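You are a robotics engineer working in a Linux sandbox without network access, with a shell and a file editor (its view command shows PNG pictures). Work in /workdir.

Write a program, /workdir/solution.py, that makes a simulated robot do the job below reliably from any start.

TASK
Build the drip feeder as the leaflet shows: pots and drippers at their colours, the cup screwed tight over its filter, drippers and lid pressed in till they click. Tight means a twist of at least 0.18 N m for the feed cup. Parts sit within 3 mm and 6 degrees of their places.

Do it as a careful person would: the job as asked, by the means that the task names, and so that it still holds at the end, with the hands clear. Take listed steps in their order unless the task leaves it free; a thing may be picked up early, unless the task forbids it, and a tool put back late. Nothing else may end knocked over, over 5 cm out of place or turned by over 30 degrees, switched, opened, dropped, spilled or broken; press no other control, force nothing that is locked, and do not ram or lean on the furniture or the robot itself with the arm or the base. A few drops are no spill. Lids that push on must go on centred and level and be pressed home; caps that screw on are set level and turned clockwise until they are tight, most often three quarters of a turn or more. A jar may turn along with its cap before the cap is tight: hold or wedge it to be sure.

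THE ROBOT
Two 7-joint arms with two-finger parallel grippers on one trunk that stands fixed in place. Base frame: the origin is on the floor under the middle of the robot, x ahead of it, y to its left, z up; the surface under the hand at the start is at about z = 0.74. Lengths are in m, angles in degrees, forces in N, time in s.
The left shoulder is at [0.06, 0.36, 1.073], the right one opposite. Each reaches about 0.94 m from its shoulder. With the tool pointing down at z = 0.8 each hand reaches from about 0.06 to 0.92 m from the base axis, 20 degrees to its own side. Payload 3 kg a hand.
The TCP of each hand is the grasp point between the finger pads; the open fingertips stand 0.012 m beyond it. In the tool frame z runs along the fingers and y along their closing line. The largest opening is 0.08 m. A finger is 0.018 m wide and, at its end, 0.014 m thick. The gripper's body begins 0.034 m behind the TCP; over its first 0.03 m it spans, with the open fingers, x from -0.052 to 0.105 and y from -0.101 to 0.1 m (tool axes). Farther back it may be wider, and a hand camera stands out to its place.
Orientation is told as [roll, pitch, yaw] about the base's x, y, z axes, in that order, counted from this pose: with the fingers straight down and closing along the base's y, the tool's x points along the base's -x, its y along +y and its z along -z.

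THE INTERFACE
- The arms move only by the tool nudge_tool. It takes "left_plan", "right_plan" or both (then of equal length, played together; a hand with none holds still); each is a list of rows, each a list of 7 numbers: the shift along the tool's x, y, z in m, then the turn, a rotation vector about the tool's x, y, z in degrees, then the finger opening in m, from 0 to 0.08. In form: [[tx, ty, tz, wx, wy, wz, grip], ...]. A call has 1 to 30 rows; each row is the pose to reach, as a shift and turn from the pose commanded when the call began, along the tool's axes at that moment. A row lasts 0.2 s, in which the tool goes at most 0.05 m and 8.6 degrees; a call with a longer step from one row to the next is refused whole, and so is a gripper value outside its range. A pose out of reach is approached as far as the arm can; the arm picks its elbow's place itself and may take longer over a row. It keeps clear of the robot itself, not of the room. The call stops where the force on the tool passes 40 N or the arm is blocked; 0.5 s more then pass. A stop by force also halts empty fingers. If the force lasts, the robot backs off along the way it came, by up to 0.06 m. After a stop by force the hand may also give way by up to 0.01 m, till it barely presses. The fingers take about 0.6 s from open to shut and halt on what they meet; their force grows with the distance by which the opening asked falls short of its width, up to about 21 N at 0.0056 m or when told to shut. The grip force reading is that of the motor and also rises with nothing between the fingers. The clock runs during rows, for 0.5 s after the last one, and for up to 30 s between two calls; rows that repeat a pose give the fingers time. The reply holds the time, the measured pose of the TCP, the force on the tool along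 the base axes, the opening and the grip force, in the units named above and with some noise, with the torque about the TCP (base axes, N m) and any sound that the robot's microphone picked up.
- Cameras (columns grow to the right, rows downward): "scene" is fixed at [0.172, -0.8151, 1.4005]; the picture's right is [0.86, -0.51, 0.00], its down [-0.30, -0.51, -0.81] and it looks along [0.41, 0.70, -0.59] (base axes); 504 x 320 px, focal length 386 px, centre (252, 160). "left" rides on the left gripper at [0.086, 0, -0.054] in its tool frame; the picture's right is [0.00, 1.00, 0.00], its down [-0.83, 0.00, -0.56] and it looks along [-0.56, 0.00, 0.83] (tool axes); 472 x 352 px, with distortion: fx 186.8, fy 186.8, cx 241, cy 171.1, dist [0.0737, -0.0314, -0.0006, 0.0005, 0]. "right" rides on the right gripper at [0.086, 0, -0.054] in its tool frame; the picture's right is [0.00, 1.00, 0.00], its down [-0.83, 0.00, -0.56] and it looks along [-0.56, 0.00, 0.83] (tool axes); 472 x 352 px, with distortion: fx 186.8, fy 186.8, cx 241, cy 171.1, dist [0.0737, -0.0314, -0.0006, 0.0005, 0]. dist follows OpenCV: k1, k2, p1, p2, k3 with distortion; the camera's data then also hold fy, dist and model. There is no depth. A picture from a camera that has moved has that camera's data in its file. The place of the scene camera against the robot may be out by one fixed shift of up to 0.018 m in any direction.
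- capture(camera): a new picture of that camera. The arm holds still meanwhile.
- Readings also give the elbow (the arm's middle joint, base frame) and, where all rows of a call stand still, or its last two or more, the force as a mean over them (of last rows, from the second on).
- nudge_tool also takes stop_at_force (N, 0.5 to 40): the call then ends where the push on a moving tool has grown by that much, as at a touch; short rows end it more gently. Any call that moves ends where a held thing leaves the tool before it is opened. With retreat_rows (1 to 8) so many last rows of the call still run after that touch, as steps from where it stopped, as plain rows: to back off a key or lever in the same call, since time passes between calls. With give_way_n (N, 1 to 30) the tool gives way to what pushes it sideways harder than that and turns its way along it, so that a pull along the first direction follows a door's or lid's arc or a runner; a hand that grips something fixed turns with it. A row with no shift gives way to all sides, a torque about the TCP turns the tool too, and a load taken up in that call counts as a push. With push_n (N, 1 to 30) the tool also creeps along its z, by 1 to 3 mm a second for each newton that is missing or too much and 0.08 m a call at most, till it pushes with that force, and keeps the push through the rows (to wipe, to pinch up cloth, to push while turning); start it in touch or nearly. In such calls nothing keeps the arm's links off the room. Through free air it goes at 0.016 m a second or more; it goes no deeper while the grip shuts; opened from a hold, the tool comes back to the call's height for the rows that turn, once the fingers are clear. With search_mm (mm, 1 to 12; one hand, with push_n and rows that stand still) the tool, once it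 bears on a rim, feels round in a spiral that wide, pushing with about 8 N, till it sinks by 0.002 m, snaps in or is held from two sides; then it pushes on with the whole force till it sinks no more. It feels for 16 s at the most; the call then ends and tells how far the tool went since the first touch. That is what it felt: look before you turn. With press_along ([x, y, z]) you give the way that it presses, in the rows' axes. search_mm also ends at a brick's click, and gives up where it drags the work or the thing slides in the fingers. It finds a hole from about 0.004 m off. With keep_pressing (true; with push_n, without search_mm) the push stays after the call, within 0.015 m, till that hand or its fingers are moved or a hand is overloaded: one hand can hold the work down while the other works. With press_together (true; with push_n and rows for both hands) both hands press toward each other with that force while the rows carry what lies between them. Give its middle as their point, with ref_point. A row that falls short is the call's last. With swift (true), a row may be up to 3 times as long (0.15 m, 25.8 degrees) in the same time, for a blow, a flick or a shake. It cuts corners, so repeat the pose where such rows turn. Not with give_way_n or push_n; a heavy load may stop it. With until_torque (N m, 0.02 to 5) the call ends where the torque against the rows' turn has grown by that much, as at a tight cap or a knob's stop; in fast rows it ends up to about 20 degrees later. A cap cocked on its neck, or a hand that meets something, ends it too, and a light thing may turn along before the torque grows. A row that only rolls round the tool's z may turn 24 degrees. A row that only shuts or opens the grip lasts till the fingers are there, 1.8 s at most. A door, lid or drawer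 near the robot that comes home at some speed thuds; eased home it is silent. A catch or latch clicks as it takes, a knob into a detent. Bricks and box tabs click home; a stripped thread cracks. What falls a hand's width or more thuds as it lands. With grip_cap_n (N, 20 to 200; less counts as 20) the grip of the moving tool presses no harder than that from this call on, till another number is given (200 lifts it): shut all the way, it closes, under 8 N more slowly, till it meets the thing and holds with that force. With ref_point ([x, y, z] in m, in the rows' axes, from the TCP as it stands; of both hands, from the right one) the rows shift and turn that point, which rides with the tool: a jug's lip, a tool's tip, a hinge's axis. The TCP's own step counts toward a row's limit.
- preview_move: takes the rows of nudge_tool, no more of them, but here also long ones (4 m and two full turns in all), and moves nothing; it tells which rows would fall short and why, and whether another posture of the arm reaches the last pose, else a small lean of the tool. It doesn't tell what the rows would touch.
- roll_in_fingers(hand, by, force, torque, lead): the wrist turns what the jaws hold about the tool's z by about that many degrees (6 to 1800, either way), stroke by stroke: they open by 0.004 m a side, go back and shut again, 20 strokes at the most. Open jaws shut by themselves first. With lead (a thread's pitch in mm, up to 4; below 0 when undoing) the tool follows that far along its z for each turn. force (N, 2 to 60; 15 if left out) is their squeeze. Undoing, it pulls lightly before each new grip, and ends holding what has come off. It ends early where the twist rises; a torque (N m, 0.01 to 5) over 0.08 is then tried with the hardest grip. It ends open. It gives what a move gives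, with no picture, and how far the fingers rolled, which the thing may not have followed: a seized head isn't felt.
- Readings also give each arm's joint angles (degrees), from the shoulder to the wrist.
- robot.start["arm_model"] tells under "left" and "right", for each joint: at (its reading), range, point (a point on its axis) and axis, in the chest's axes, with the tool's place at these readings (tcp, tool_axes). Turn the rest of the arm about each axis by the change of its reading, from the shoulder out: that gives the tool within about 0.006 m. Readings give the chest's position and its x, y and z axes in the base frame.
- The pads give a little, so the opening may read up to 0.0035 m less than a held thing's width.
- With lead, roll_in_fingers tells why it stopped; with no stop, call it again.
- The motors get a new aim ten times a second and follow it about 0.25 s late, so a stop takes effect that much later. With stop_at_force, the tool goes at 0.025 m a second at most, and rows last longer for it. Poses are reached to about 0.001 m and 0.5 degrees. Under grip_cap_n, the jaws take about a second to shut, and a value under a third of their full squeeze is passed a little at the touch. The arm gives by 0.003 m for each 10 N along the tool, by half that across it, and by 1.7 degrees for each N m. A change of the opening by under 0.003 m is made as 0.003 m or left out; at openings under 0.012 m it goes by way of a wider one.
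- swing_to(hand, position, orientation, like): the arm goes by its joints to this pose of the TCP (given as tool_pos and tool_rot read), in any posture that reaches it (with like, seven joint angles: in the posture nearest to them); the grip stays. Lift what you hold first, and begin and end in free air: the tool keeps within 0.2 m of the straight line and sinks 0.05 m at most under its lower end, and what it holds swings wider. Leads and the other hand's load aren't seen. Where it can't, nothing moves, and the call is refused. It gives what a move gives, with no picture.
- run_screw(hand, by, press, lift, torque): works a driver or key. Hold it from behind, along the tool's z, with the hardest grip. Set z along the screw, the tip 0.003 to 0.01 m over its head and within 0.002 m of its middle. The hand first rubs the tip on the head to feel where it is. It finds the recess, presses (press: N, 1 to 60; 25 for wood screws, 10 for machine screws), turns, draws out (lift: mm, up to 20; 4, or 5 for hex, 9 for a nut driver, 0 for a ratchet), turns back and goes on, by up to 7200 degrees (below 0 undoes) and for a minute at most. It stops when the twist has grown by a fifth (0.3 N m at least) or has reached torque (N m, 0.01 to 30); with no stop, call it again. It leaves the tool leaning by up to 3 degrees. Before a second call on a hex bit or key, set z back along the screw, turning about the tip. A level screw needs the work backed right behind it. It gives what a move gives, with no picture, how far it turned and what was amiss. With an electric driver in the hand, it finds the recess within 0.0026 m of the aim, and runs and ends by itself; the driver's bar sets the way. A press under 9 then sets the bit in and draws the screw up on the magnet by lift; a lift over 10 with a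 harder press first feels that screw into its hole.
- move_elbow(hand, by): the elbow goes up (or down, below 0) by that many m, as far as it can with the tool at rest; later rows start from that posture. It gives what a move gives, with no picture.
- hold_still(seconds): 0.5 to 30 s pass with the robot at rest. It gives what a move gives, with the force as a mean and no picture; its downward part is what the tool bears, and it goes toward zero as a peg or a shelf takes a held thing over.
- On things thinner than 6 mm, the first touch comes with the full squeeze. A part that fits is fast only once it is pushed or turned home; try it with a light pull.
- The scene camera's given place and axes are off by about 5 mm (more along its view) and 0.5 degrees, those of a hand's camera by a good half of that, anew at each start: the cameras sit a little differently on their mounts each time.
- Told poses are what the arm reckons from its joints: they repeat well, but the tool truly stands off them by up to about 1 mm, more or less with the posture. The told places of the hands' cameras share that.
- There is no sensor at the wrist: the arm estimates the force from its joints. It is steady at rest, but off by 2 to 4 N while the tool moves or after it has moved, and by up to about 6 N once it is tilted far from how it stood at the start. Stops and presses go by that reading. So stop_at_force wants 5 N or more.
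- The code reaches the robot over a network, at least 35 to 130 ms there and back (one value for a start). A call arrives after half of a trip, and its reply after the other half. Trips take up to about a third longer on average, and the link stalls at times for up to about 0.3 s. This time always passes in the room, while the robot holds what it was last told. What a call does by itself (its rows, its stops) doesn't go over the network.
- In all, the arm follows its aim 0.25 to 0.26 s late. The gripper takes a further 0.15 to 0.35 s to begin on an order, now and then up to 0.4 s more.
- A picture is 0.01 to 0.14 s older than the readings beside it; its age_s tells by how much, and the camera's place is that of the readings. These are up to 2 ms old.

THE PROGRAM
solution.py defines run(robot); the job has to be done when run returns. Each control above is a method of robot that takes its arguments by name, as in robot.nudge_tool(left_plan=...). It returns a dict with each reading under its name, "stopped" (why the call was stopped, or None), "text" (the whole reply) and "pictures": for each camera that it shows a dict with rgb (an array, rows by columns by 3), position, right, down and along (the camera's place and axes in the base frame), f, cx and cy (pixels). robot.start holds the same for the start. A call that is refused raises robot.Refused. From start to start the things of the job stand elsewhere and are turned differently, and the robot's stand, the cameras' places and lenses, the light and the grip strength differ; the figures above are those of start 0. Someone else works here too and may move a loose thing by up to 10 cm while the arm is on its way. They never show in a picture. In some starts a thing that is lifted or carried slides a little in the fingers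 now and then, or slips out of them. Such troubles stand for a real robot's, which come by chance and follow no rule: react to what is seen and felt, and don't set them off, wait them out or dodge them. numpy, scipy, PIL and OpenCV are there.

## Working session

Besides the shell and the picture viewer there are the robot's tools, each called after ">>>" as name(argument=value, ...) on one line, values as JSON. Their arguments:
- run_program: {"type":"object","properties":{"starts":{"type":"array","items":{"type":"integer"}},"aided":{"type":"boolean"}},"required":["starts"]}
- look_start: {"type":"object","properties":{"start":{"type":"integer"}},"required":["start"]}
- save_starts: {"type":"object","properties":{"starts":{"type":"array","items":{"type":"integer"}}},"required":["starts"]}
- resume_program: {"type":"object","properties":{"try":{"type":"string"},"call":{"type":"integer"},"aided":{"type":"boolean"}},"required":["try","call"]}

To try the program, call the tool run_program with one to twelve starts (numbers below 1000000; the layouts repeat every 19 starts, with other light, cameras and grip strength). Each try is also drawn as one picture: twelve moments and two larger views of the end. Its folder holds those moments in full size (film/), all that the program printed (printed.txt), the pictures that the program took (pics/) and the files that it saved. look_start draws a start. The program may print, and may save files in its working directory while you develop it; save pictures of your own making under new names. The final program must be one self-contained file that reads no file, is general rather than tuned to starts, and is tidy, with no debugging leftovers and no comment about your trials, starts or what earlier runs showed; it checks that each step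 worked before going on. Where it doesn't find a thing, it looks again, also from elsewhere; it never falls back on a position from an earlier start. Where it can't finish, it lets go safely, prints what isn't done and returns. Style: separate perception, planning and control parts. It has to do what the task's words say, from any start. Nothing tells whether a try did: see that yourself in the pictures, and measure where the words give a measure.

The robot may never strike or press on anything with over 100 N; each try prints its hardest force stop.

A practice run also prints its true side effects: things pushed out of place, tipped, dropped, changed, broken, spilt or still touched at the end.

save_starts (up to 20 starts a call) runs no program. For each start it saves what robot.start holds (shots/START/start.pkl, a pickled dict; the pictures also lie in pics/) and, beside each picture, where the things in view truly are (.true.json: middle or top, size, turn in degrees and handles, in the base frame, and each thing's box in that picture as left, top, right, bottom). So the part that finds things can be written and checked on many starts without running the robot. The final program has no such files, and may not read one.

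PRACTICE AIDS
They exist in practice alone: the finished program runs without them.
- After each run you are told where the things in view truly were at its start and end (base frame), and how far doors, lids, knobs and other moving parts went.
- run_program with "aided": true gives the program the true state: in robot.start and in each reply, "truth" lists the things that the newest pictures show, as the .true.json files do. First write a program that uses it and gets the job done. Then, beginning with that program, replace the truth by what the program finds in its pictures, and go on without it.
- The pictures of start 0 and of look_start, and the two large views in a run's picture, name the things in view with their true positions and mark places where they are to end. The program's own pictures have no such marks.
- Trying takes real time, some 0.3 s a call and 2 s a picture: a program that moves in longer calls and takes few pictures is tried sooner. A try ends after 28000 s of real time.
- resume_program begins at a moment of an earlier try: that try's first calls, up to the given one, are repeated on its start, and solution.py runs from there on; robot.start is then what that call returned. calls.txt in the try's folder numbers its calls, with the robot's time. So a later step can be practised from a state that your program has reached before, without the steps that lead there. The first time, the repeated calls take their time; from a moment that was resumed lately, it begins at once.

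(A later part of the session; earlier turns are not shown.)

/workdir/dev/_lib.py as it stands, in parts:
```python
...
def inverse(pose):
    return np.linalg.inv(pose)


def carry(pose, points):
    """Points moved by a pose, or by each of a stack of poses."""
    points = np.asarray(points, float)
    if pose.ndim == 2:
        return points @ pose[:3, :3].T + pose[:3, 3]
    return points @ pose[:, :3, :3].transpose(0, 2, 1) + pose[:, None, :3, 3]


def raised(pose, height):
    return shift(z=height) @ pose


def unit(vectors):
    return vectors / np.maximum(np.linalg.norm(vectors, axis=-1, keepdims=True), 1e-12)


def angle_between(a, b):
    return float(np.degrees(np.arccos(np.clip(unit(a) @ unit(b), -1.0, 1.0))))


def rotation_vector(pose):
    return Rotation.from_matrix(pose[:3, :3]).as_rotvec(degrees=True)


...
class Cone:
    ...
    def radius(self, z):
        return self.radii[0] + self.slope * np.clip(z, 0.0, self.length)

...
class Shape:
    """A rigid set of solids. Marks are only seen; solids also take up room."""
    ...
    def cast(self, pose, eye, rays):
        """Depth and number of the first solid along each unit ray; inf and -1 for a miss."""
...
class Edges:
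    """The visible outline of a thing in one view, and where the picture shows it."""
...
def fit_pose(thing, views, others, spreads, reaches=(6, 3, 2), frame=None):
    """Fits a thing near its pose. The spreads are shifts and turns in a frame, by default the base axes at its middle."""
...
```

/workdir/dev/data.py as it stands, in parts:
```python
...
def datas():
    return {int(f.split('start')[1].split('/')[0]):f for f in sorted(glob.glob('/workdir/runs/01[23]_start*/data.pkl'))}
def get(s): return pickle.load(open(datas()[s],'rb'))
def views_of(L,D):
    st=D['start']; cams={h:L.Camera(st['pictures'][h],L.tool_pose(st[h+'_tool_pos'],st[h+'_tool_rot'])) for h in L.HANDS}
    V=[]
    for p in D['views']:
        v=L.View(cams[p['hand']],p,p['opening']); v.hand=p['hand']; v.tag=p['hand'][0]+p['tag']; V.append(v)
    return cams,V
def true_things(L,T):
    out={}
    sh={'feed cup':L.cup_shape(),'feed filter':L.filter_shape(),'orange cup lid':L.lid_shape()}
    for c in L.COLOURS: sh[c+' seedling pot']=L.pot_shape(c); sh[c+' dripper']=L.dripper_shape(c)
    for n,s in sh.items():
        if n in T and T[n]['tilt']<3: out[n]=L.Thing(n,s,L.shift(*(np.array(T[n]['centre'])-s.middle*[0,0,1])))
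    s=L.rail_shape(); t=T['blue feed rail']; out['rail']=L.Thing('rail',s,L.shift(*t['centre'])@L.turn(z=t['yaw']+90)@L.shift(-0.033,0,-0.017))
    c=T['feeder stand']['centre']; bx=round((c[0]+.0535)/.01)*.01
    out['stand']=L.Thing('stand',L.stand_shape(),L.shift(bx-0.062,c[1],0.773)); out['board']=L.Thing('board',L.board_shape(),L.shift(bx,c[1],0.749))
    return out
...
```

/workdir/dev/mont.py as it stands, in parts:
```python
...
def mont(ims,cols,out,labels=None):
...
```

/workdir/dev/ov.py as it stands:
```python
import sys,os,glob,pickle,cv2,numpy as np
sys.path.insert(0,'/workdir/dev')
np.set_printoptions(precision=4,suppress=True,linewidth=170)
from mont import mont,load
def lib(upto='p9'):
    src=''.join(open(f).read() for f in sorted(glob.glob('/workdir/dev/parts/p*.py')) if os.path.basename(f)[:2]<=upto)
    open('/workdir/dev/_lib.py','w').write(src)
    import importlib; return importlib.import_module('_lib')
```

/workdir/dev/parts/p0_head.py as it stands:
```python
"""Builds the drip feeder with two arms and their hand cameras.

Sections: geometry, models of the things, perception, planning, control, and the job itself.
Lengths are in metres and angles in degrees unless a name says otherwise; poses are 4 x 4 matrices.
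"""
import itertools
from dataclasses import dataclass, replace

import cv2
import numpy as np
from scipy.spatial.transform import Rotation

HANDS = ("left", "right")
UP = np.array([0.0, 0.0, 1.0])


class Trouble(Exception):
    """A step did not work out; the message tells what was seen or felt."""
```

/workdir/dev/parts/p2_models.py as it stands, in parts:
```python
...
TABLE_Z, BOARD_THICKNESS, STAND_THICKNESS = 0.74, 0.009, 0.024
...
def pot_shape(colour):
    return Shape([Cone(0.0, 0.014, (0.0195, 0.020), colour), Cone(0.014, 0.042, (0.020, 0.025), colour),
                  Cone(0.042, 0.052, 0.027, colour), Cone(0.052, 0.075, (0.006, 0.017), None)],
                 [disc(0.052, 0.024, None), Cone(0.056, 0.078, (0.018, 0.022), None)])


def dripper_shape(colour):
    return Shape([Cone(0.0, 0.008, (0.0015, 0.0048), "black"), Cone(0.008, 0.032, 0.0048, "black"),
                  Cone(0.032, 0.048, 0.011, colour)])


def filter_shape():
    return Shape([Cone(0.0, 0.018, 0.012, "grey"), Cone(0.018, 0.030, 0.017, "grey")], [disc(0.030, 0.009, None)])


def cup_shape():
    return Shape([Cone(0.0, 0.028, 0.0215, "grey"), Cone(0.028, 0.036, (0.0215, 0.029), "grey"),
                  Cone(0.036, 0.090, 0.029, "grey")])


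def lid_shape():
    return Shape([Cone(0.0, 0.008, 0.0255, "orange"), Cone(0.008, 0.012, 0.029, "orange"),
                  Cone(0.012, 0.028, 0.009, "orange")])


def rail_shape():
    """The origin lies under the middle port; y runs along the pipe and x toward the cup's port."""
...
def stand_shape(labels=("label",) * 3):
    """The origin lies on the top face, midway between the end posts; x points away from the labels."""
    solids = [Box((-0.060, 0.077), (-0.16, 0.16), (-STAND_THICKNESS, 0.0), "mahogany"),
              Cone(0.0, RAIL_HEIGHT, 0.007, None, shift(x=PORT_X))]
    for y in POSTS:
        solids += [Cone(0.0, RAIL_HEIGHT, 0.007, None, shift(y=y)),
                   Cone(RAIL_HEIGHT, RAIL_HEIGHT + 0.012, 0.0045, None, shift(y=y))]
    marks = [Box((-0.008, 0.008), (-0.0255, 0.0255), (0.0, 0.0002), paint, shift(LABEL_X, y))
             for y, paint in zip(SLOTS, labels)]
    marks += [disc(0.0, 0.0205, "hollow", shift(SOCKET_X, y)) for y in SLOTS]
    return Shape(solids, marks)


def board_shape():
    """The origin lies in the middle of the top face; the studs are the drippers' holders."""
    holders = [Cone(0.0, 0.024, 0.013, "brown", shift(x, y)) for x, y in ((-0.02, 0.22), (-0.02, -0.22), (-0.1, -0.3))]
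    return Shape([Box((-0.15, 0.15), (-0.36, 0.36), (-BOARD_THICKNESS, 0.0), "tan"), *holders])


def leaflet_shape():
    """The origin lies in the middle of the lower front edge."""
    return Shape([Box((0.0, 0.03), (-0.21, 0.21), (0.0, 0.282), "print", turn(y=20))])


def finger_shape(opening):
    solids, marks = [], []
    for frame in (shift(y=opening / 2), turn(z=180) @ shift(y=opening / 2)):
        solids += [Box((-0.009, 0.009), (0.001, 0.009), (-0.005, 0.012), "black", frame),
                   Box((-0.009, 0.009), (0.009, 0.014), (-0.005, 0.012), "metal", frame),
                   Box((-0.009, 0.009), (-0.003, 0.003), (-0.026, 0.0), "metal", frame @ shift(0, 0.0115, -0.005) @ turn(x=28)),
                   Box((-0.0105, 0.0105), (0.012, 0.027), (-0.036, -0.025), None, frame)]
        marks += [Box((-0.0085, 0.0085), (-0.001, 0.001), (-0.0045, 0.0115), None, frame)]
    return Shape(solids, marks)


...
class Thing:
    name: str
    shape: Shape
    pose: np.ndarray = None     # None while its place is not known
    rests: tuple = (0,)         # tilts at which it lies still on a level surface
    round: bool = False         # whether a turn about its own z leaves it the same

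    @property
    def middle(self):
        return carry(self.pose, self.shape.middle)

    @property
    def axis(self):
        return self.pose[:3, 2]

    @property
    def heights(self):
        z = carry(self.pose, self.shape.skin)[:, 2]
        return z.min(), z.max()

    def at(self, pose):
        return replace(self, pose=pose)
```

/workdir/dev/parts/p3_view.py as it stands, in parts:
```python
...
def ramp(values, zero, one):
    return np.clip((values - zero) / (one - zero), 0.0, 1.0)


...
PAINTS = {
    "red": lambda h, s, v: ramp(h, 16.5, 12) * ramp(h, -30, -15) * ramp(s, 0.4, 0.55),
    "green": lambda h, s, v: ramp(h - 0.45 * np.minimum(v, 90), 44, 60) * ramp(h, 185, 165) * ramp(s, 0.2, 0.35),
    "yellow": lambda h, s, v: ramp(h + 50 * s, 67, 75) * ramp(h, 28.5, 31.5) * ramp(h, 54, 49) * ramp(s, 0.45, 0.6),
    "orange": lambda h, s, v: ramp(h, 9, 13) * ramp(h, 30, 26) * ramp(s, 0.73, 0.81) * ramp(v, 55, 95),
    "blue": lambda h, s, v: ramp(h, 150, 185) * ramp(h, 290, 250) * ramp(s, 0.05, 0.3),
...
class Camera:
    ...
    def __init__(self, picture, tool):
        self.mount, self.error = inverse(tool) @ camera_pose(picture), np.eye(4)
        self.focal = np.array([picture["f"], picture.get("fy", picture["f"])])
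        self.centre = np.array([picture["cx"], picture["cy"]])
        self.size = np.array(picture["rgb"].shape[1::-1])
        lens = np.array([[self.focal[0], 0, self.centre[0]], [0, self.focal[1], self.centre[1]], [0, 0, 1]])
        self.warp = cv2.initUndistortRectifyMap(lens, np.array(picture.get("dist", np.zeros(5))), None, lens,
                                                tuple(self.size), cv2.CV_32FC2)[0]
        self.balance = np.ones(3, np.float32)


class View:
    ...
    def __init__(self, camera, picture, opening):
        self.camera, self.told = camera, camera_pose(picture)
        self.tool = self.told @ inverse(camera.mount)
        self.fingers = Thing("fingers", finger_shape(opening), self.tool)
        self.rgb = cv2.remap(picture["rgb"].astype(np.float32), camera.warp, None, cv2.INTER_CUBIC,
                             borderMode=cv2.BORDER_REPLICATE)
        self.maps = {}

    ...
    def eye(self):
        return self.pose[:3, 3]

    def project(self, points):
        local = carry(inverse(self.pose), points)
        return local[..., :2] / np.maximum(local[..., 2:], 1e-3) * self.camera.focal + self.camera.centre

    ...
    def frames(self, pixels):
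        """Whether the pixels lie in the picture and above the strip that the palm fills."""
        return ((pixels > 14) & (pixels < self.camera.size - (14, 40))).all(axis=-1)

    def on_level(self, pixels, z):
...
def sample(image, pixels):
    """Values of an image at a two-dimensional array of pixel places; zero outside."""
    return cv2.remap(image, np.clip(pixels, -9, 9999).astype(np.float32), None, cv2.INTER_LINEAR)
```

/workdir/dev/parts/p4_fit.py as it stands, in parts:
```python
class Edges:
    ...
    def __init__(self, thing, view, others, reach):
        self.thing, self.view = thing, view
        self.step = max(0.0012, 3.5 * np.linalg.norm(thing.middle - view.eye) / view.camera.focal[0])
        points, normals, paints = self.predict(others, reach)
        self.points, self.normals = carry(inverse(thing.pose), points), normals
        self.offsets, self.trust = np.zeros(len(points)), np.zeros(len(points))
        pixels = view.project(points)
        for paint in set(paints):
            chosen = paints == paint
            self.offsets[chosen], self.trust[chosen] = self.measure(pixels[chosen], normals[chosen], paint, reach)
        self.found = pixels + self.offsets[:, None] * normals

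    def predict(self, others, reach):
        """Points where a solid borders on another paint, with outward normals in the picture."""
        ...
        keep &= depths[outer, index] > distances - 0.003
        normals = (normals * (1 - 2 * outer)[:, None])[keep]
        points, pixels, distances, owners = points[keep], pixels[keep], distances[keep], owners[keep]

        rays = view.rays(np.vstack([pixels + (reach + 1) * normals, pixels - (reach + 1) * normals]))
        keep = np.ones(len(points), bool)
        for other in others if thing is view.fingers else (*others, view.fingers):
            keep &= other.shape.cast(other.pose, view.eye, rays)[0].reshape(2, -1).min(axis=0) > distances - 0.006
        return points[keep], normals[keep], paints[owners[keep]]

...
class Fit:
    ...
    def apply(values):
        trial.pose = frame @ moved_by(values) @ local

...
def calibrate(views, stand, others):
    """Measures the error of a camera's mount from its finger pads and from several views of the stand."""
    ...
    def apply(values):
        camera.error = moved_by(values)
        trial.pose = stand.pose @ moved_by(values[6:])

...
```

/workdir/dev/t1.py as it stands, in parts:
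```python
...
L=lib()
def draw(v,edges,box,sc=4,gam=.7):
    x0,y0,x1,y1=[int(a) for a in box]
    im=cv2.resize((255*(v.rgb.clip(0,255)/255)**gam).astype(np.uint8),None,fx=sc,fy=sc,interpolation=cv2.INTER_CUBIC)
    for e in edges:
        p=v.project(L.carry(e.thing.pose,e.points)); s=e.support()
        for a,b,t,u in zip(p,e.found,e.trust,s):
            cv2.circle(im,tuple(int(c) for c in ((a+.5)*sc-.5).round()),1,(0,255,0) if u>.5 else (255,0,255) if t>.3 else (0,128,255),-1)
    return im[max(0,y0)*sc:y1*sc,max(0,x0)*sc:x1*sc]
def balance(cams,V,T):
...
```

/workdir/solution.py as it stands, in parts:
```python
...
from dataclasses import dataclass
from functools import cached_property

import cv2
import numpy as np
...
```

View /workdir/view/m.png

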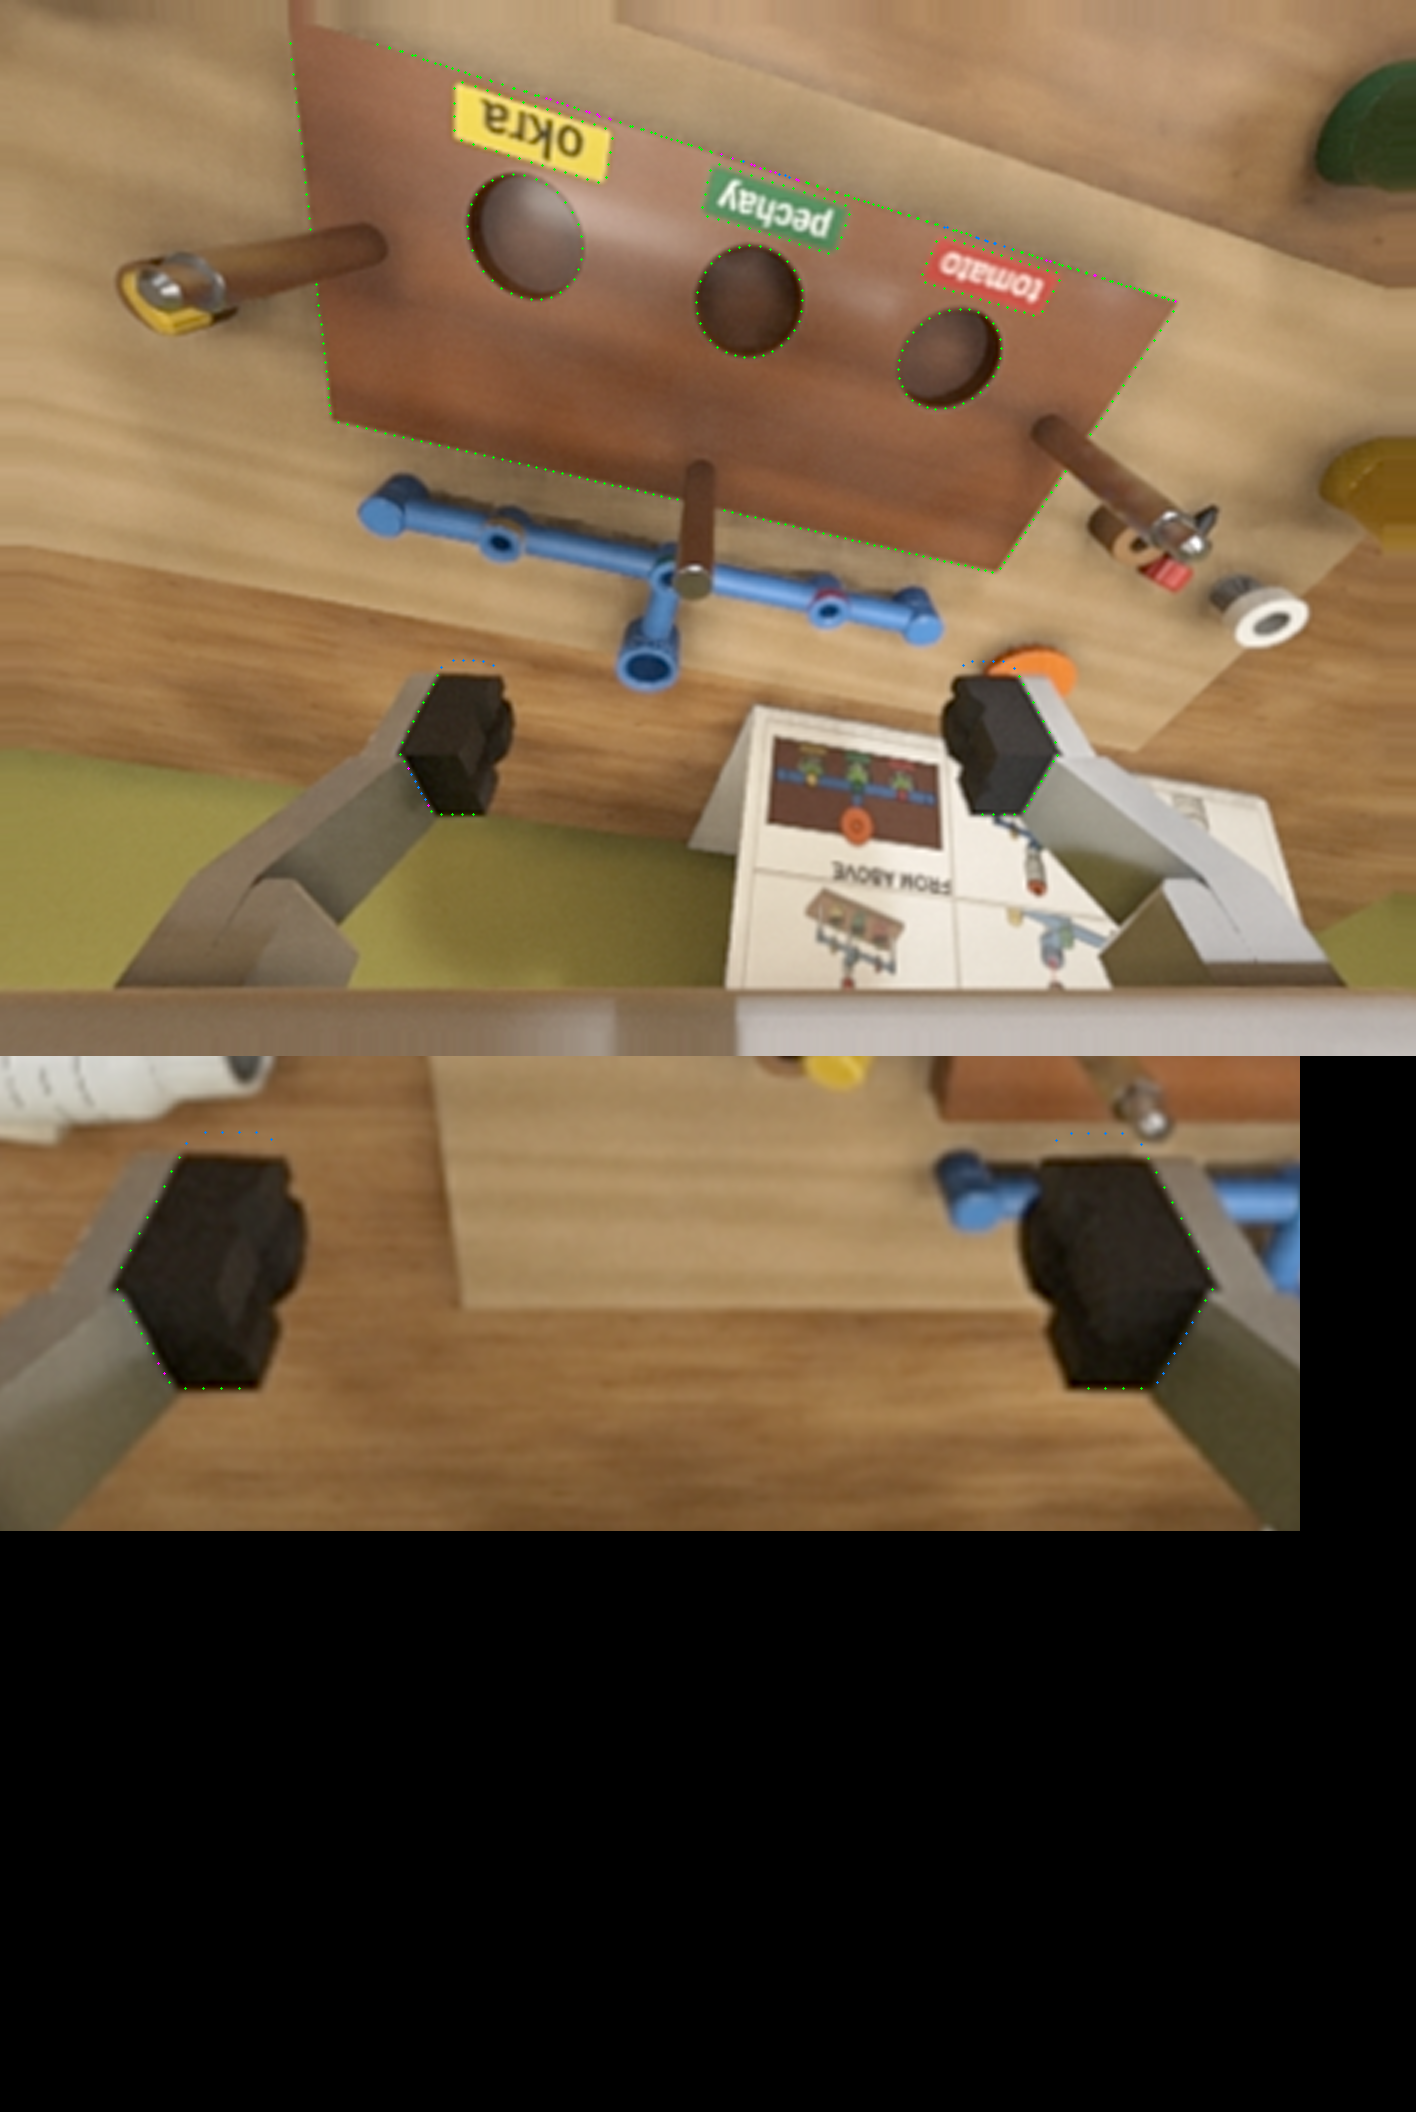

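```bash
cd /workdir/dev
python3 - <<'E'
s=open('parts/p3_view.py').read()
s=s.replace('''        self.balance = np.ones(3, np.float32)
''','''        self.usable = ((self.warp > 6) & (self.warp < self.size - (7, 32))).all(axis=2)     # the palm fills the last rows
        self.balance = np.ones(3, np.float32)
''')
s=s.replace('''        """Whether the pixels lie in the picture and above the strip that the palm fills."""
        return ((pixels > 14) & (pixels < self.camera.size - (14, 40))).all(axis=-1)
''','''        index = np.clip(pixels, 0, self.camera.size - 1).astype(int)
        return self.camera.usable[index[..., 1], index[..., 0]]
''')
open('parts/p3_view.py','w').write(s)
s=open('parts/p4_fit.py').read()
s=s.replace('''        points, normals, paints = self.predict(others, reach)
        self.points, self.normals = carry(inverse(thing.pose), points), normals
''','''        points, normals, self.owners = self.predict(others, reach)
        self.points, self.normals = carry(inverse(thing.pose), points), normals
        paints = np.array([solid.paint for solid in thing.shape.seen], object)[self.owners]
''').replace("return points[keep], normals[keep], paints[owners[keep]]","return points[keep], normals[keep], owners[keep]")
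open('parts/p4_fit.py','w').write(s)
E
cat > sf.py <<'E'
from t1 import *
def remap(old,new,pts,owners):
    out=pts.copy()
    for k in set(owners):
        a,b=old.seen[k],new.seen[k]; m=owners==k; p=L.carry(L.inverse(a.frame),pts[m])
        if isinstance(a,L.Box): q=p/a.half*b.half
        else:
            z=p[:,2]/a.length*b.length; q=np.c_[p[:,:2]*(b.radius(z)/a.radius(p[:,2]))[:,None],z]
        out[m]=L.carry(b.frame,q)
    return out
def reduced(apply,spreads,edges,x,make,p):
    """make(edge,p)->shape"""
    def miss(xx,pp=None):
        apply(xx*spreads); o=[]
        for e in edges:
            pts=e.points if pp is None else remap(e.thing.shape,make(e,pp),e.points,e.owners)
            o.append(((e.view.project(L.carry(e.thing.pose,pts))-e.found)*e.normals).sum(1))
        return np.concatenate(o)
    r=miss(x); w=np.concatenate([e.trust/(0.1+e.trust.sum()/300) for e in edges])/(1+(r/.6)**2)
    Jx=np.stack([(miss(x+.01*a)-r)/.01 for a in np.eye(len(x))],1); Jp=np.stack([(miss(x,p+.1*a)-r)/.1 for a in np.eye(len(p))],1)
    Hxx=Jx.T*w@Jx+np.eye(len(x)); Hxp=Jx.T*w@Jp; K=np.linalg.solve(Hxx,Hxp)
    return Jp.T*w@Jp-Hxp.T@K, Jp.T*w@r-K.T@(Jx.T*w@r+x)
_adj=L.adjust; LAST={}
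def spy(apply,spreads,sights,reaches):
    def ap(v): LAST['x']=v/spreads; apply(v)
    e=_adj(ap,spreads,sights,reaches); LAST.update(apply=apply,spreads=spreads,edges=e); return e
L.adjust=spy
def solve(H,g,p,p0,sig):
    W=np.diag(1/np.broadcast_to(sig,len(p))**2.); C=np.linalg.inv(H+W)
    return p-C@(g+W@(p-p0)),np.sqrt(np.diag(C))
E
cat > t2.py <<'E'
from sf import *
import functools
Box,Cone,shift,turn,disc=L.Box,L.Cone,L.shift,L.turn,L.disc
@functools.lru_cache(500)
def fingers(opening,p):
    hx,yo,zr,zt=np.array(p)/1e3; solids,marks=[],[]
    for frame in (shift(y=opening / 2), turn(z=180) @ shift(y=opening / 2)):
        solids += [Box((-hx, hx), (0.001, yo), (zr, zt), "black", frame),Box((-hx, hx), (yo, 0.014), (zr, zt), "metal", frame),
                   Box((-0.009, 0.009), (-0.003, 0.003), (-0.026, 0.0), "metal", frame @ shift(0, 0.0115, -0.005) @ turn(x=28)),
                   Box((-0.0105, 0.0105), (0.012, 0.027), (-0.036, -0.025), None, frame)]
        marks += [Box((-hx+.0005, hx-.0005), (-0.001, 0.001), (zr+.0005, zt-.0005), None, frame)]
    return L.Shape(solids,marks)
@functools.lru_cache(500)
def stand(p):
    x0,x1,hy,th,lx,lw,lh,sx,sr,sl=np.array(p)/1e3
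    solids = [Box((x0,x1), (-hy, hy), (-th, 0.0), "mahogany"),Cone(0.0, .08, 0.007, None, shift(x=.06))]
    for y in L.POSTS: solids += [Cone(0.0, .08, 0.007, None, shift(y=y)),Cone(.08, .092, 0.0045, None, shift(y=y))]
    marks = [Box((-lw,lw), (-lh,lh), (0.0, 0.0002), 'label', shift(lx, y)) for y in (sl,0,-sl)]+[disc(0.0,sr,"hollow",shift(sx,y)) for y in (sl,0,-sl)]
    return L.Shape(solids,marks)
p0=np.array([9,9,-5,9, -60,77,160,24,-49,8,25.5,-16,20.5,85.]); p=p0.copy()
DS=[]
for s in datas():
    D=get(s); cams,V=views_of(L,D); T=true_things(L,D['truth']); balance(cams,V,T); DS.append((s,cams,V,T,D))
def make(e,pp): return fingers(0.08,tuple(pp[:4])) if e.thing.name=='fingers' else stand(tuple(pp[4:]))
for it in range(3):
    H=0;g=0;R=[]
    for s,cams,V,T,D in DS:
        T['stand'].shape=stand(tuple(p[4:]))
        for h in L.HANDS:
            vs=[v for v in V if v.hand==h]
            for v in vs: v.fingers.shape=fingers(0.08,tuple(p[:4]))
            P,q,E=L.calibrate(vs,T['stand'],[t for n,t in T.items() if n not in('stand','board')]); e=cams[h].error
            R.append(np.r_[e[:3,3]*1e3,L.rotation_vector(e),(P-T['stand'].pose)[:3,3]*1e3,L.rotation_vector(P),q])
            a,b=reduced(LAST['apply'],LAST['spreads'],[x for x in LAST['edges'] if len(x.points)],LAST['x'].copy(),make,p); H=H+a; g=g+b
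    p,sd=solve(H,g,p,p0,1.5); R=np.array(R)
    print(p.round(2),sd.round(2),'\n mean',R.mean(0).round(2),'\n std',R.std(0).round(2))
print(R[:,6:9].round(1).reshape(-1,6)); print([round(p['opening'],4) for p in D['views']])
E
time python3 t2.py
```

```text
[  9.44   8.96  -5.5    8.46 -59.94  77.08 159.91  21.16 -48.95   7.79  25.25 -16.07  20.54  85.01] [0.02 0.03 0.13 0.14 0.71 0.71 0.05 0.17 0.71 0.02 0.04 0.71 0.02 0.03] 
 mean [-0.08 -0.1  -0.54 -0.02  0.06 -0.    0.29  0.05 -0.6   0.02  0.01 -0.    0.88] 
 std [2.12 1.94 2.99 0.23 0.2  0.2  1.26 0.76 0.46 0.1  0.05 0.08 0.03]
[  9.5    8.96  -5.57   8.4  -59.93  77.09 159.92  20.77 -48.94   7.73  25.15 -16.11  20.55  85.02] [0.01 0.03 0.13 0.13 0.71 0.71 0.05 0.14 0.71 0.02 0.04 0.71 0.02 0.03] 
 mean [-0.05 -0.2  -1.09 -0.09  0.04  0.    0.22  0.   -0.08  0.02  0.02 -0.01  0.92] 
 std [2.1  1.94 2.99 0.22 0.2  0.2  1.21 0.63 0.44 0.08 0.05 0.07 0.03]
[  9.51   8.96  -5.57   8.39 -59.92  77.09 159.93  20.69 -48.93   7.71  25.12 -16.12  20.56  85.03] [0.01 0.03 0.13 0.13 0.71 0.71 0.05 0.14 0.71 0.02 0.04 0.71 0.02 0.03] 
 mean [-0.04 -0.23 -1.17 -0.1   0.04  0.01  0.22  0.   -0.02  0.02  0.02 -0.01  0.93] 
 std [2.1  1.94 2.99 0.22 0.2  0.19 1.21 0.63 0.43 0.08 0.05 0.07 0.03]
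[[ 1.6 -0.3 -0.1  0.7  0.6  0.5]
 [ 0.3  1.  -0.3 -0.3 -0.5 -0.2]
 [ 0.5 -0.1 -0.4  1.5 -0.1  0.6]
 [ 1.2  0.2 -0.1 -0.6  1.   0.1]
 [ 2.3 -0.  -0.6  0.  -1.4 -0.7]
 [-0.6  0.8 -0.1 -0.4 -0.7  0.2]
 [-2.7 -1.  -0.3  0.7  0.3  0.9]
 [ 1.1  0.   0.3  0.6  0.7  0.4]
 [-2.6 -0.3 -0.7  1.1 -0.6  0. ]
 [-1.   0.6  0.2 -0.1 -0.5 -0.4]
 [ 0.8 -0.2 -0.4  0.8  0.5  0.5]]
[0.0799, 0.0799, 0.0799, 0.0799, 0.0799, 0.0799, 0.0799, 0.0799, 0.0799, 0.0799, 0.0799]
real	0m17.751s
user	0m17.025s
sys	0m1.279s
```

```bash
cd /workdir/dev
python3 - <<'E'
s=open('parts/p2_models.py').read()
s=s.replace('''Box((-0.009, 0.009), (0.001, 0.009), (-0.005, 0.012), "black", frame)''','''Box((-0.0095, 0.0095), (0.001, 0.009), (-0.0056, 0.0084), "black", frame)''')
s=s.replace('''Box((-0.009, 0.009), (0.009, 0.014), (-0.005, 0.012), "metal", frame)''','''Box((-0.0095, 0.0095), (0.009, 0.014), (-0.0056, 0.0084), "metal", frame)''')
s=s.replace('''Box((-0.0085, 0.0085), (-0.001, 0.001), (-0.0045, 0.0115), None, frame)''','''Box((-0.009, 0.009), (-0.001, 0.001), (-0.005, 0.008), None, frame)''')
s=s.replace('(-STAND_THICKNESS, 0.0), "mahogany"','(-0.021, 0.0), "mahogany"').replace('Box((-0.008, 0.008), (-0.0255, 0.0255)','Box((-0.0077, 0.0077), (-0.0251, 0.0251)')
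s=s.replace('''    shape: Shape
    pose:''','''    shape: Shape
    paint: str = None           # the paint that it is sought by
    pose:''')
s=s.replace("def finger_shape(opening)","@lru_cache(maxsize=None)\ndef finger_shape(opening)")
open('parts/p2_models.py','w').write(s)
s=open('parts/p0_head.py').read().replace('\nimport cv2','from functools import lru_cache\n\nimport cv2').replace('replace\n\nfrom functools','replace\nfrom functools');open('parts/p0_head.py','w').write(s)
s=open('parts/p3_view.py').read().replace('Thing("fingers", finger_shape(opening), self.tool)','Thing("fingers", finger_shape(opening), pose=self.tool)');open('parts/p3_view.py','w').write(s)
s=open('data.py').read().replace("L.Thing(n,s,L","L.Thing(n,s,None,L").replace("'rail',s,","'rail',s,None,").replace("stand_shape(),","stand_shape(),None,").replace("board_shape(),","board_shape(),None,");open('data.py','w').write(s)
E
cat > parts/p4_search.py <<'E'
LEVELS = TABLE_Z + np.cumsum([0.0, BOARD_THICKNESS, STAND_THICKNESS])
WORK_AREA = (0.25, 1.15), (-0.85, 0.85)


def level_under(point, things):
    """The height of the table, the board or the stand under a point."""
    slabs = [(thing.pose, thing.shape.solids[0]) for thing in things if thing.name in ("board", "stand")]
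    return max([TABLE_Z] + [pose[2, 3] for pose, slab in slabs
                            if (np.abs(carry(inverse(pose @ slab.frame), point)[:2]) < slab.half[:2]).all()])


def resting(thing, point, level, tilt, bearing):
    """The pose with the middle over a point, the axis tilted toward a bearing and the lowest point on a level."""
    pose = shift(point[0], point[1]) @ turn(z=bearing) @ turn(y=tilt) @ shift(*-thing.shape.middle)
    return raised(pose, level - thing.at(pose).heights[0])


def level_grid(xs, ys, z):
    return np.stack([*np.meshgrid(xs, ys), np.full((len(ys), len(xs)), z)], axis=-1)


def clear_sight(view, points, thing, others):
    """Whether each point is in the picture with nothing known in front of it, nor anything of the thing's look behind."""
    alike = {None, "print", thing.paint}
    clear, distances = view.frames(view.project(points)), np.linalg.norm(points - view.eye, axis=1)
    rays = (points - view.eye) / distances[:, None]
    for other in (*others, view.fingers):
        depth, first = other.shape.cast(other.pose, view.eye, rays)
        clear &= ~np.array([solid.paint in alike for solid in other.shape.seen] + [False])[first]
        clear &= depth > distances - min(2 * thing.shape.reach, 0.08)
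    return clear


def candidates(thing, views, others):
    """Places over the table where the views agree on a patch of the thing's paint, the likeliest first."""
    cell, size = 0.005, thing.shape.high - thing.shape.low
    grid = level_grid(*(np.arange(low, high, cell) for low, high in WORK_AREA), LEVELS[1] + min(size.min(), 0.05) / 2)
    votes, voters = np.zeros(grid.shape[:2], np.float32), 0.15
    for view in views:
        pixels, steep = view.project(grid), -unit(grid - view.eye)[..., 2]
        weight = view.frames(pixels) * ramp(steep, 0.45, 0.9)
        painted = sample(view.paint(thing.paint), pixels) * weight
        some = painted > 0.05
        painted[some] *= clear_sight(view, grid[some], thing, others)
        votes, voters = votes + painted, voters + weight
    blur = np.sqrt(size[0] * size[1]) / 3 / cell
    votes = (votes / voters).astype(np.float32)
    patches = cv2.GaussianBlur(votes, (0, 0), blur) - 0.8 * cv2.GaussianBlur(votes, (0, 0), 2.5 * blur)
    peaks = (patches >= cv2.dilate(patches, np.ones((7, 7)))) & (patches > max(0.02, 0.2 * patches.max()))
    return grid[peaks][np.argsort(-patches[peaks])][:6]


def best_views(thing, point, views, others, count=3):
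    """The views that show the most around a point, from near and from above."""
    around = point + 0.6 * thing.shape.reach * level_grid(*[np.linspace(-1, 1, 5)] * 2, 0.0).reshape(-1, 3)
    worth = np.array([clear_sight(view, around, thing, others).mean() ** 2 * (view.eye - point)[2]
                      / np.linalg.norm(view.eye - point) ** 2 for view in views])
    return [views[k] for k in np.argsort(-worth)[:count] if worth[k] > 0.12 * worth.max()]


def guesses(thing, point, views, others):
    """Poses near a point whose silhouettes match the paints in the views, with their scores, the best first."""
    shape, level = thing.shape, level_under(point, others)
    cell = shape.reach / (11 if thing.round else 30)
    half, slack = int(1.6 * shape.reach / cell), 9 if thing.round else 12
    steps = np.arange(-half - slack, half + slack + 1) * cell
    grid = level_grid(point[0] + steps, point[1] + steps, point[2])
    inner = grid[slack:-slack, slack:-slack]
    paints = np.array([solid.paint for solid in shape.seen] + ["nothing"], object)
    sights = []
    for view in views:
        clear = clear_sight(view, grid.reshape(-1, 3), thing, others).reshape(grid.shape[:2])
        weight = (clear * unit(view.eye - point)[2]).astype(np.float32)
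        maps = {paint: (sample(view.paint(paint), view.project(grid)) - 0.3) * weight
                for paint in set(paints) & set(PAINTS) - {"hollow"}}
        sights.append((view.eye, unit(inner.reshape(-1, 3) - view.eye), maps))

    tilts = {*thing.rests, 30, 55, 100} if thing.round and len(thing.rests) > 2 else thing.rests
    found = []
    for tilt in tilts:
        count = max(1, round(20 * np.sin(np.radians(tilt)))) if thing.round else 60
        for bearing in np.arange(count) * 360 / count:
            pose, score = resting(thing, point, level, tilt, bearing), 0.0
            for eye, rays, maps in sights:
                first = shape.cast(pose, eye, rays)[1].reshape(inner.shape[:2])
                body = (first >= 0).astype(np.float32)
                rim = cv2.dilate(body, np.ones((5, 5))) - body
                for paint, painted in maps.items():
                    template = (paints == paint)[first] - 0.4 * rim * (paint == thing.paint)
                    score = score + cv2.matchTemplate(painted, template.astype(np.float32), cv2.TM_CCORR)
            row, column = np.unravel_index(score.argmax(), score.shape)
            moved = shift((column - slack) * cell, (row - slack) * cell) @ pose
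            found.append((score.max() * (1.0 if tilt in thing.rests else 0.9), moved))
    return sorted(found, key=lambda guess: -guess[0])


def settle(thing, views, others, reaches=(6, 3, 2)):
    """Fits a loose thing: first freely, then, where the pictures allow it, as lying still on a level."""
    lean = 12.0 if thing.round else 1.0
    free = fit_pose(thing, views, others, [0.008, 0.008, 0.003, lean, lean, 12.0], reaches)
    trial = thing.at(free.pose)
    tilt = angle_between(trial.axis, UP)
    rest = min(thing.rests, key=lambda angle: abs(angle - tilt))
    level = LEVELS[np.abs(LEVELS - trial.heights[0]).argmin()]
    if abs(rest - tilt) > 12 or abs(level - trial.heights[0]) > 0.006:
        return free
    pointer = trial.axis if thing.round else free.pose[:3, 0] * np.cos(np.radians(rest))
    trial.pose = resting(trial, trial.middle, level, rest, np.degrees(np.arctan2(pointer[1], pointer[0])))
    still = fit_pose(trial, views, others, [0.004, 0.004, 0.0005, 0.1, 0.1, 8.0], (3, 2))
    return replace(still, seen=1.06 * still.seen) if 1.1 * still.share > free.share else free


def search(thing, views, others):
    """The best fit of a thing anywhere in the views, or None."""
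    fits = []
    for point in candidates(thing, views, others):
        chosen, tried = best_views(thing, point, views, others), []
        found = guesses(thing, point, chosen, others) if chosen else []
        for score, pose in found:
            pointer = pose[:3, 2] if thing.round else pose[:3, 0] + pose[:3, 2]
            if len(tried) < 5 and score > 0.6 * found[0][0] > 0 and all(angle_between(pointer, p) > 25 for p in tried):
                tried.append(pointer)
                fit = settle(thing.at(pose), chosen, others, (8, 4, 2))
                if fit.expected > 1.5 * thing.shape.reach and fit.share > 0.5:
                    fits.append(fit)
        if any(fit.share > 0.8 for fit in fits):
            break
    return max(fits, key=lambda fit: fit.merit, default=None)


E
cat > t3.py <<'E'
from t1 import *
import time
def parts():
    P=[L.Thing('blue feed rail',L.rail_shape(),'blue',rests=(0,180)),L.Thing('orange cup lid',L.lid_shape(),'orange',rests=(0,151,),round=True),L.Thing('feed cup',L.cup_shape(),'grey',rests=(0,90,180),round=True)]
    P+=[L.Thing(c+' seedling pot',L.pot_shape(c),c,rests=(0,80,180),round=True) for c in L.COLOURS]
    P+=[L.Thing('feed filter',L.filter_shape(),'grey',rests=(0,75,180),round=True)]
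    P+=[L.Thing(c+' dripper',L.dripper_shape(c),c,rests=(0,77,180),round=True) for c in L.COLOURS]
    return P
def prep(s):
    D=get(s); cams,V=views_of(L,D); T=true_things(L,D['truth']); balance(cams,V,T)
    for h in L.HANDS: P=L.calibrate([v for v in V if v.hand==h],T['stand'],[])[0]
    st=L.Thing('stand',L.stand_shape(L.COLOURS),None,P); b=T['board']
    lf=L.Thing('leaflet',L.leaflet_shape(),None,b.pose@L.shift(.165,.26 if s!=35 else .204,-.009))
    return D,cams,V,[st,b,lf]
def crop(v,t,others,size=150):
    e=L.Edges(t,v,others,2); c=v.project(t.middle); r=max(20,1.5*t.shape.reach*187/np.linalg.norm(t.middle-v.eye))
    im=draw(v,[e],(c[0]-r,c[1]-r,c[0]+r,c[1]+r),sc=int(np.clip(size/2/r+.5,1,5)))
    return cv2.resize(im,(size,size),interpolation=cv2.INTER_AREA) if im.size else np.zeros((size,size,3),np.uint8)
if __name__=='__main__':
  ims=[]; OUT={}
  for s in [int(a) for a in sys.argv[1:]] or datas():
    D,cams,V,known=prep(s); line=f'{s}'; t0=time.time()
    for p in parts():
        f=L.search(p,V,known); t=D['truth'][p.name]; n=p.name.split(); n=n[0][0]+n[-1][:3]
        if f is None: line+=f' {n} NONE'; ims.append(np.zeros((140,140,3),np.uint8)); continue
        p.pose=f.pose; e=(p.middle-t['centre'])*1e3; dt=L.angle_between(p.axis,L.UP)-t['tilt']
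        bad=np.linalg.norm(e)>3.5 or abs(dt)>5
        line+=f' {n} {f.share:.2f}'+(f'[{e.round()} {dt:.0f}/{t["tilt"]}]' if bad else '')
        ims.append(crop(L.best_views(p,p.middle,V,known)[0],p,known,140)); known.append(p)
    OUT[s]={p.name:p.pose for p in known}
    print(line,f'{time.time()-t0:.0f}s',flush=True)
  mont(ims,10,'../view/m.png'); pickle.dump(OUT,open('found.pkl','wb'))
E
export OMP_NUM_THREADS=1 OPENBLAS_NUM_THREADS=1; time python3 t3.py
```

```text
22 brai 0.59[[ 2. -0. -2.] 177/0] olid 0.98 fcup 0.82 rpot 0.80 gpot 0.73 ypot 0.95 ffil 0.80[[ 0. -0. 13.] 163/0] rdri 0.78 gdri 0.79 ydri 0.71[[ 1. -0. -1.] 5/77] 7s
19 brai 0.76 olid 0.87 fcup 0.99 rpot 0.82 gpot 0.73 ypot 0.73 ffil 0.80[[-1. -1. 10.] 136/0] rdri 0.68[[ 1.  1. -3.] 8/77] gdri 0.72 ydri 0.77 7s
23 brai 0.60[[ 3. -1.  3.] 0/0] olid 1.02 fcup 0.90 rpot 0.89 gpot 0.68 ypot 0.98 ffil 0.88 rdri 0.81 gdri 0.73 ydri 0.68 5s
24 brai 0.68 olid 0.89 fcup 0.97 rpot 0.95 gpot 0.57 ypot 0.96 ffil 0.85[[-3. -1. 14.] 135/0] rdri 0.68 gdri 0.77 ydri 0.84[[6. 2. 1.] 24/0] 5s
25 brai 0.62[[ 5. -0.  2.] 0/0] olid 0.94[[ 0. -0. -8.] 169/0] fcup 0.80 rpot 0.71[[ 0. -3. -2.] 6/0] gpot 0.59 ypot 0.79 ffil 0.73[[ 2.  0. 13.] 164/0] rdri 0.71 gdri 0.92 ydri 0.68 9s
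28 brai 0.69 olid 0.97 fcup 0.94 rpot 0.86 gpot 0.69 ypot 0.93 ffil 0.81[[ 0.  1. 12.] 160/0] rdri 0.70 gdri 0.65[[-1. -1.  1.] 6/97] ydri 0.77[[ 4. -0.  1.] 15/0] 6s
30 brai 0.70[[ 1. -0.  7.] 1/0] olid 0.90 fcup 1.03 rpot 0.65 gpot 0.69[[-1. -1.  2.] 6/0] ypot 0.65 ffil 0.79[[-2. -0. 13.] 161/0] rdri 0.81 gdri 0.69 ydri 0.75 8s
32 brai 0.71[[ 2.  0. -2.] 177/0] olid 0.90 fcup 0.90 rpot 0.81 gpot 0.83 ypot 0.99 ffil 0.81[[ 1.  3. -0.] -9/76] rdri 0.88[[ 8. -2. -0.] 25/0] gdri 0.72[[ 1. -0. -0.] 6/98] ydri 0.80[[ 0.  1. -0.] 7/77] 7s
33 brai 0.56 olid 0.87 fcup 0.77 rpot 0.60 gpot 0.63 ypot 0.91 ffil 0.76[[-1.  0. 13.] 166/0] rdri 0.73 gdri 0.75 ydri 0.80 8s
35 brai 0.70 olid 0.95 fcup 0.94 rpot 0.73 gpot 0.82 ypot 0.88 ffil 0.84[[-1.  0. 13.] 156/0] rdri 0.89[[ 4. -0. -2.] 12/0] gdri 0.83 ydri 0.79 7s
37 brai 0.65[[ 3. -0.  3.] 0/0] olid 0.89 fcup 1.01 rpot 0.77 gpot 0.63 ypot NONE ffil 0.79[[ 1.  1. 10.] 156/0] rdri 0.72 gdri 0.70 ydri 0.71[[ 2.  1. -4.] 6/77] 8s
real	1m24.338s
user	1m24.460s
sys	0m0.380s
```

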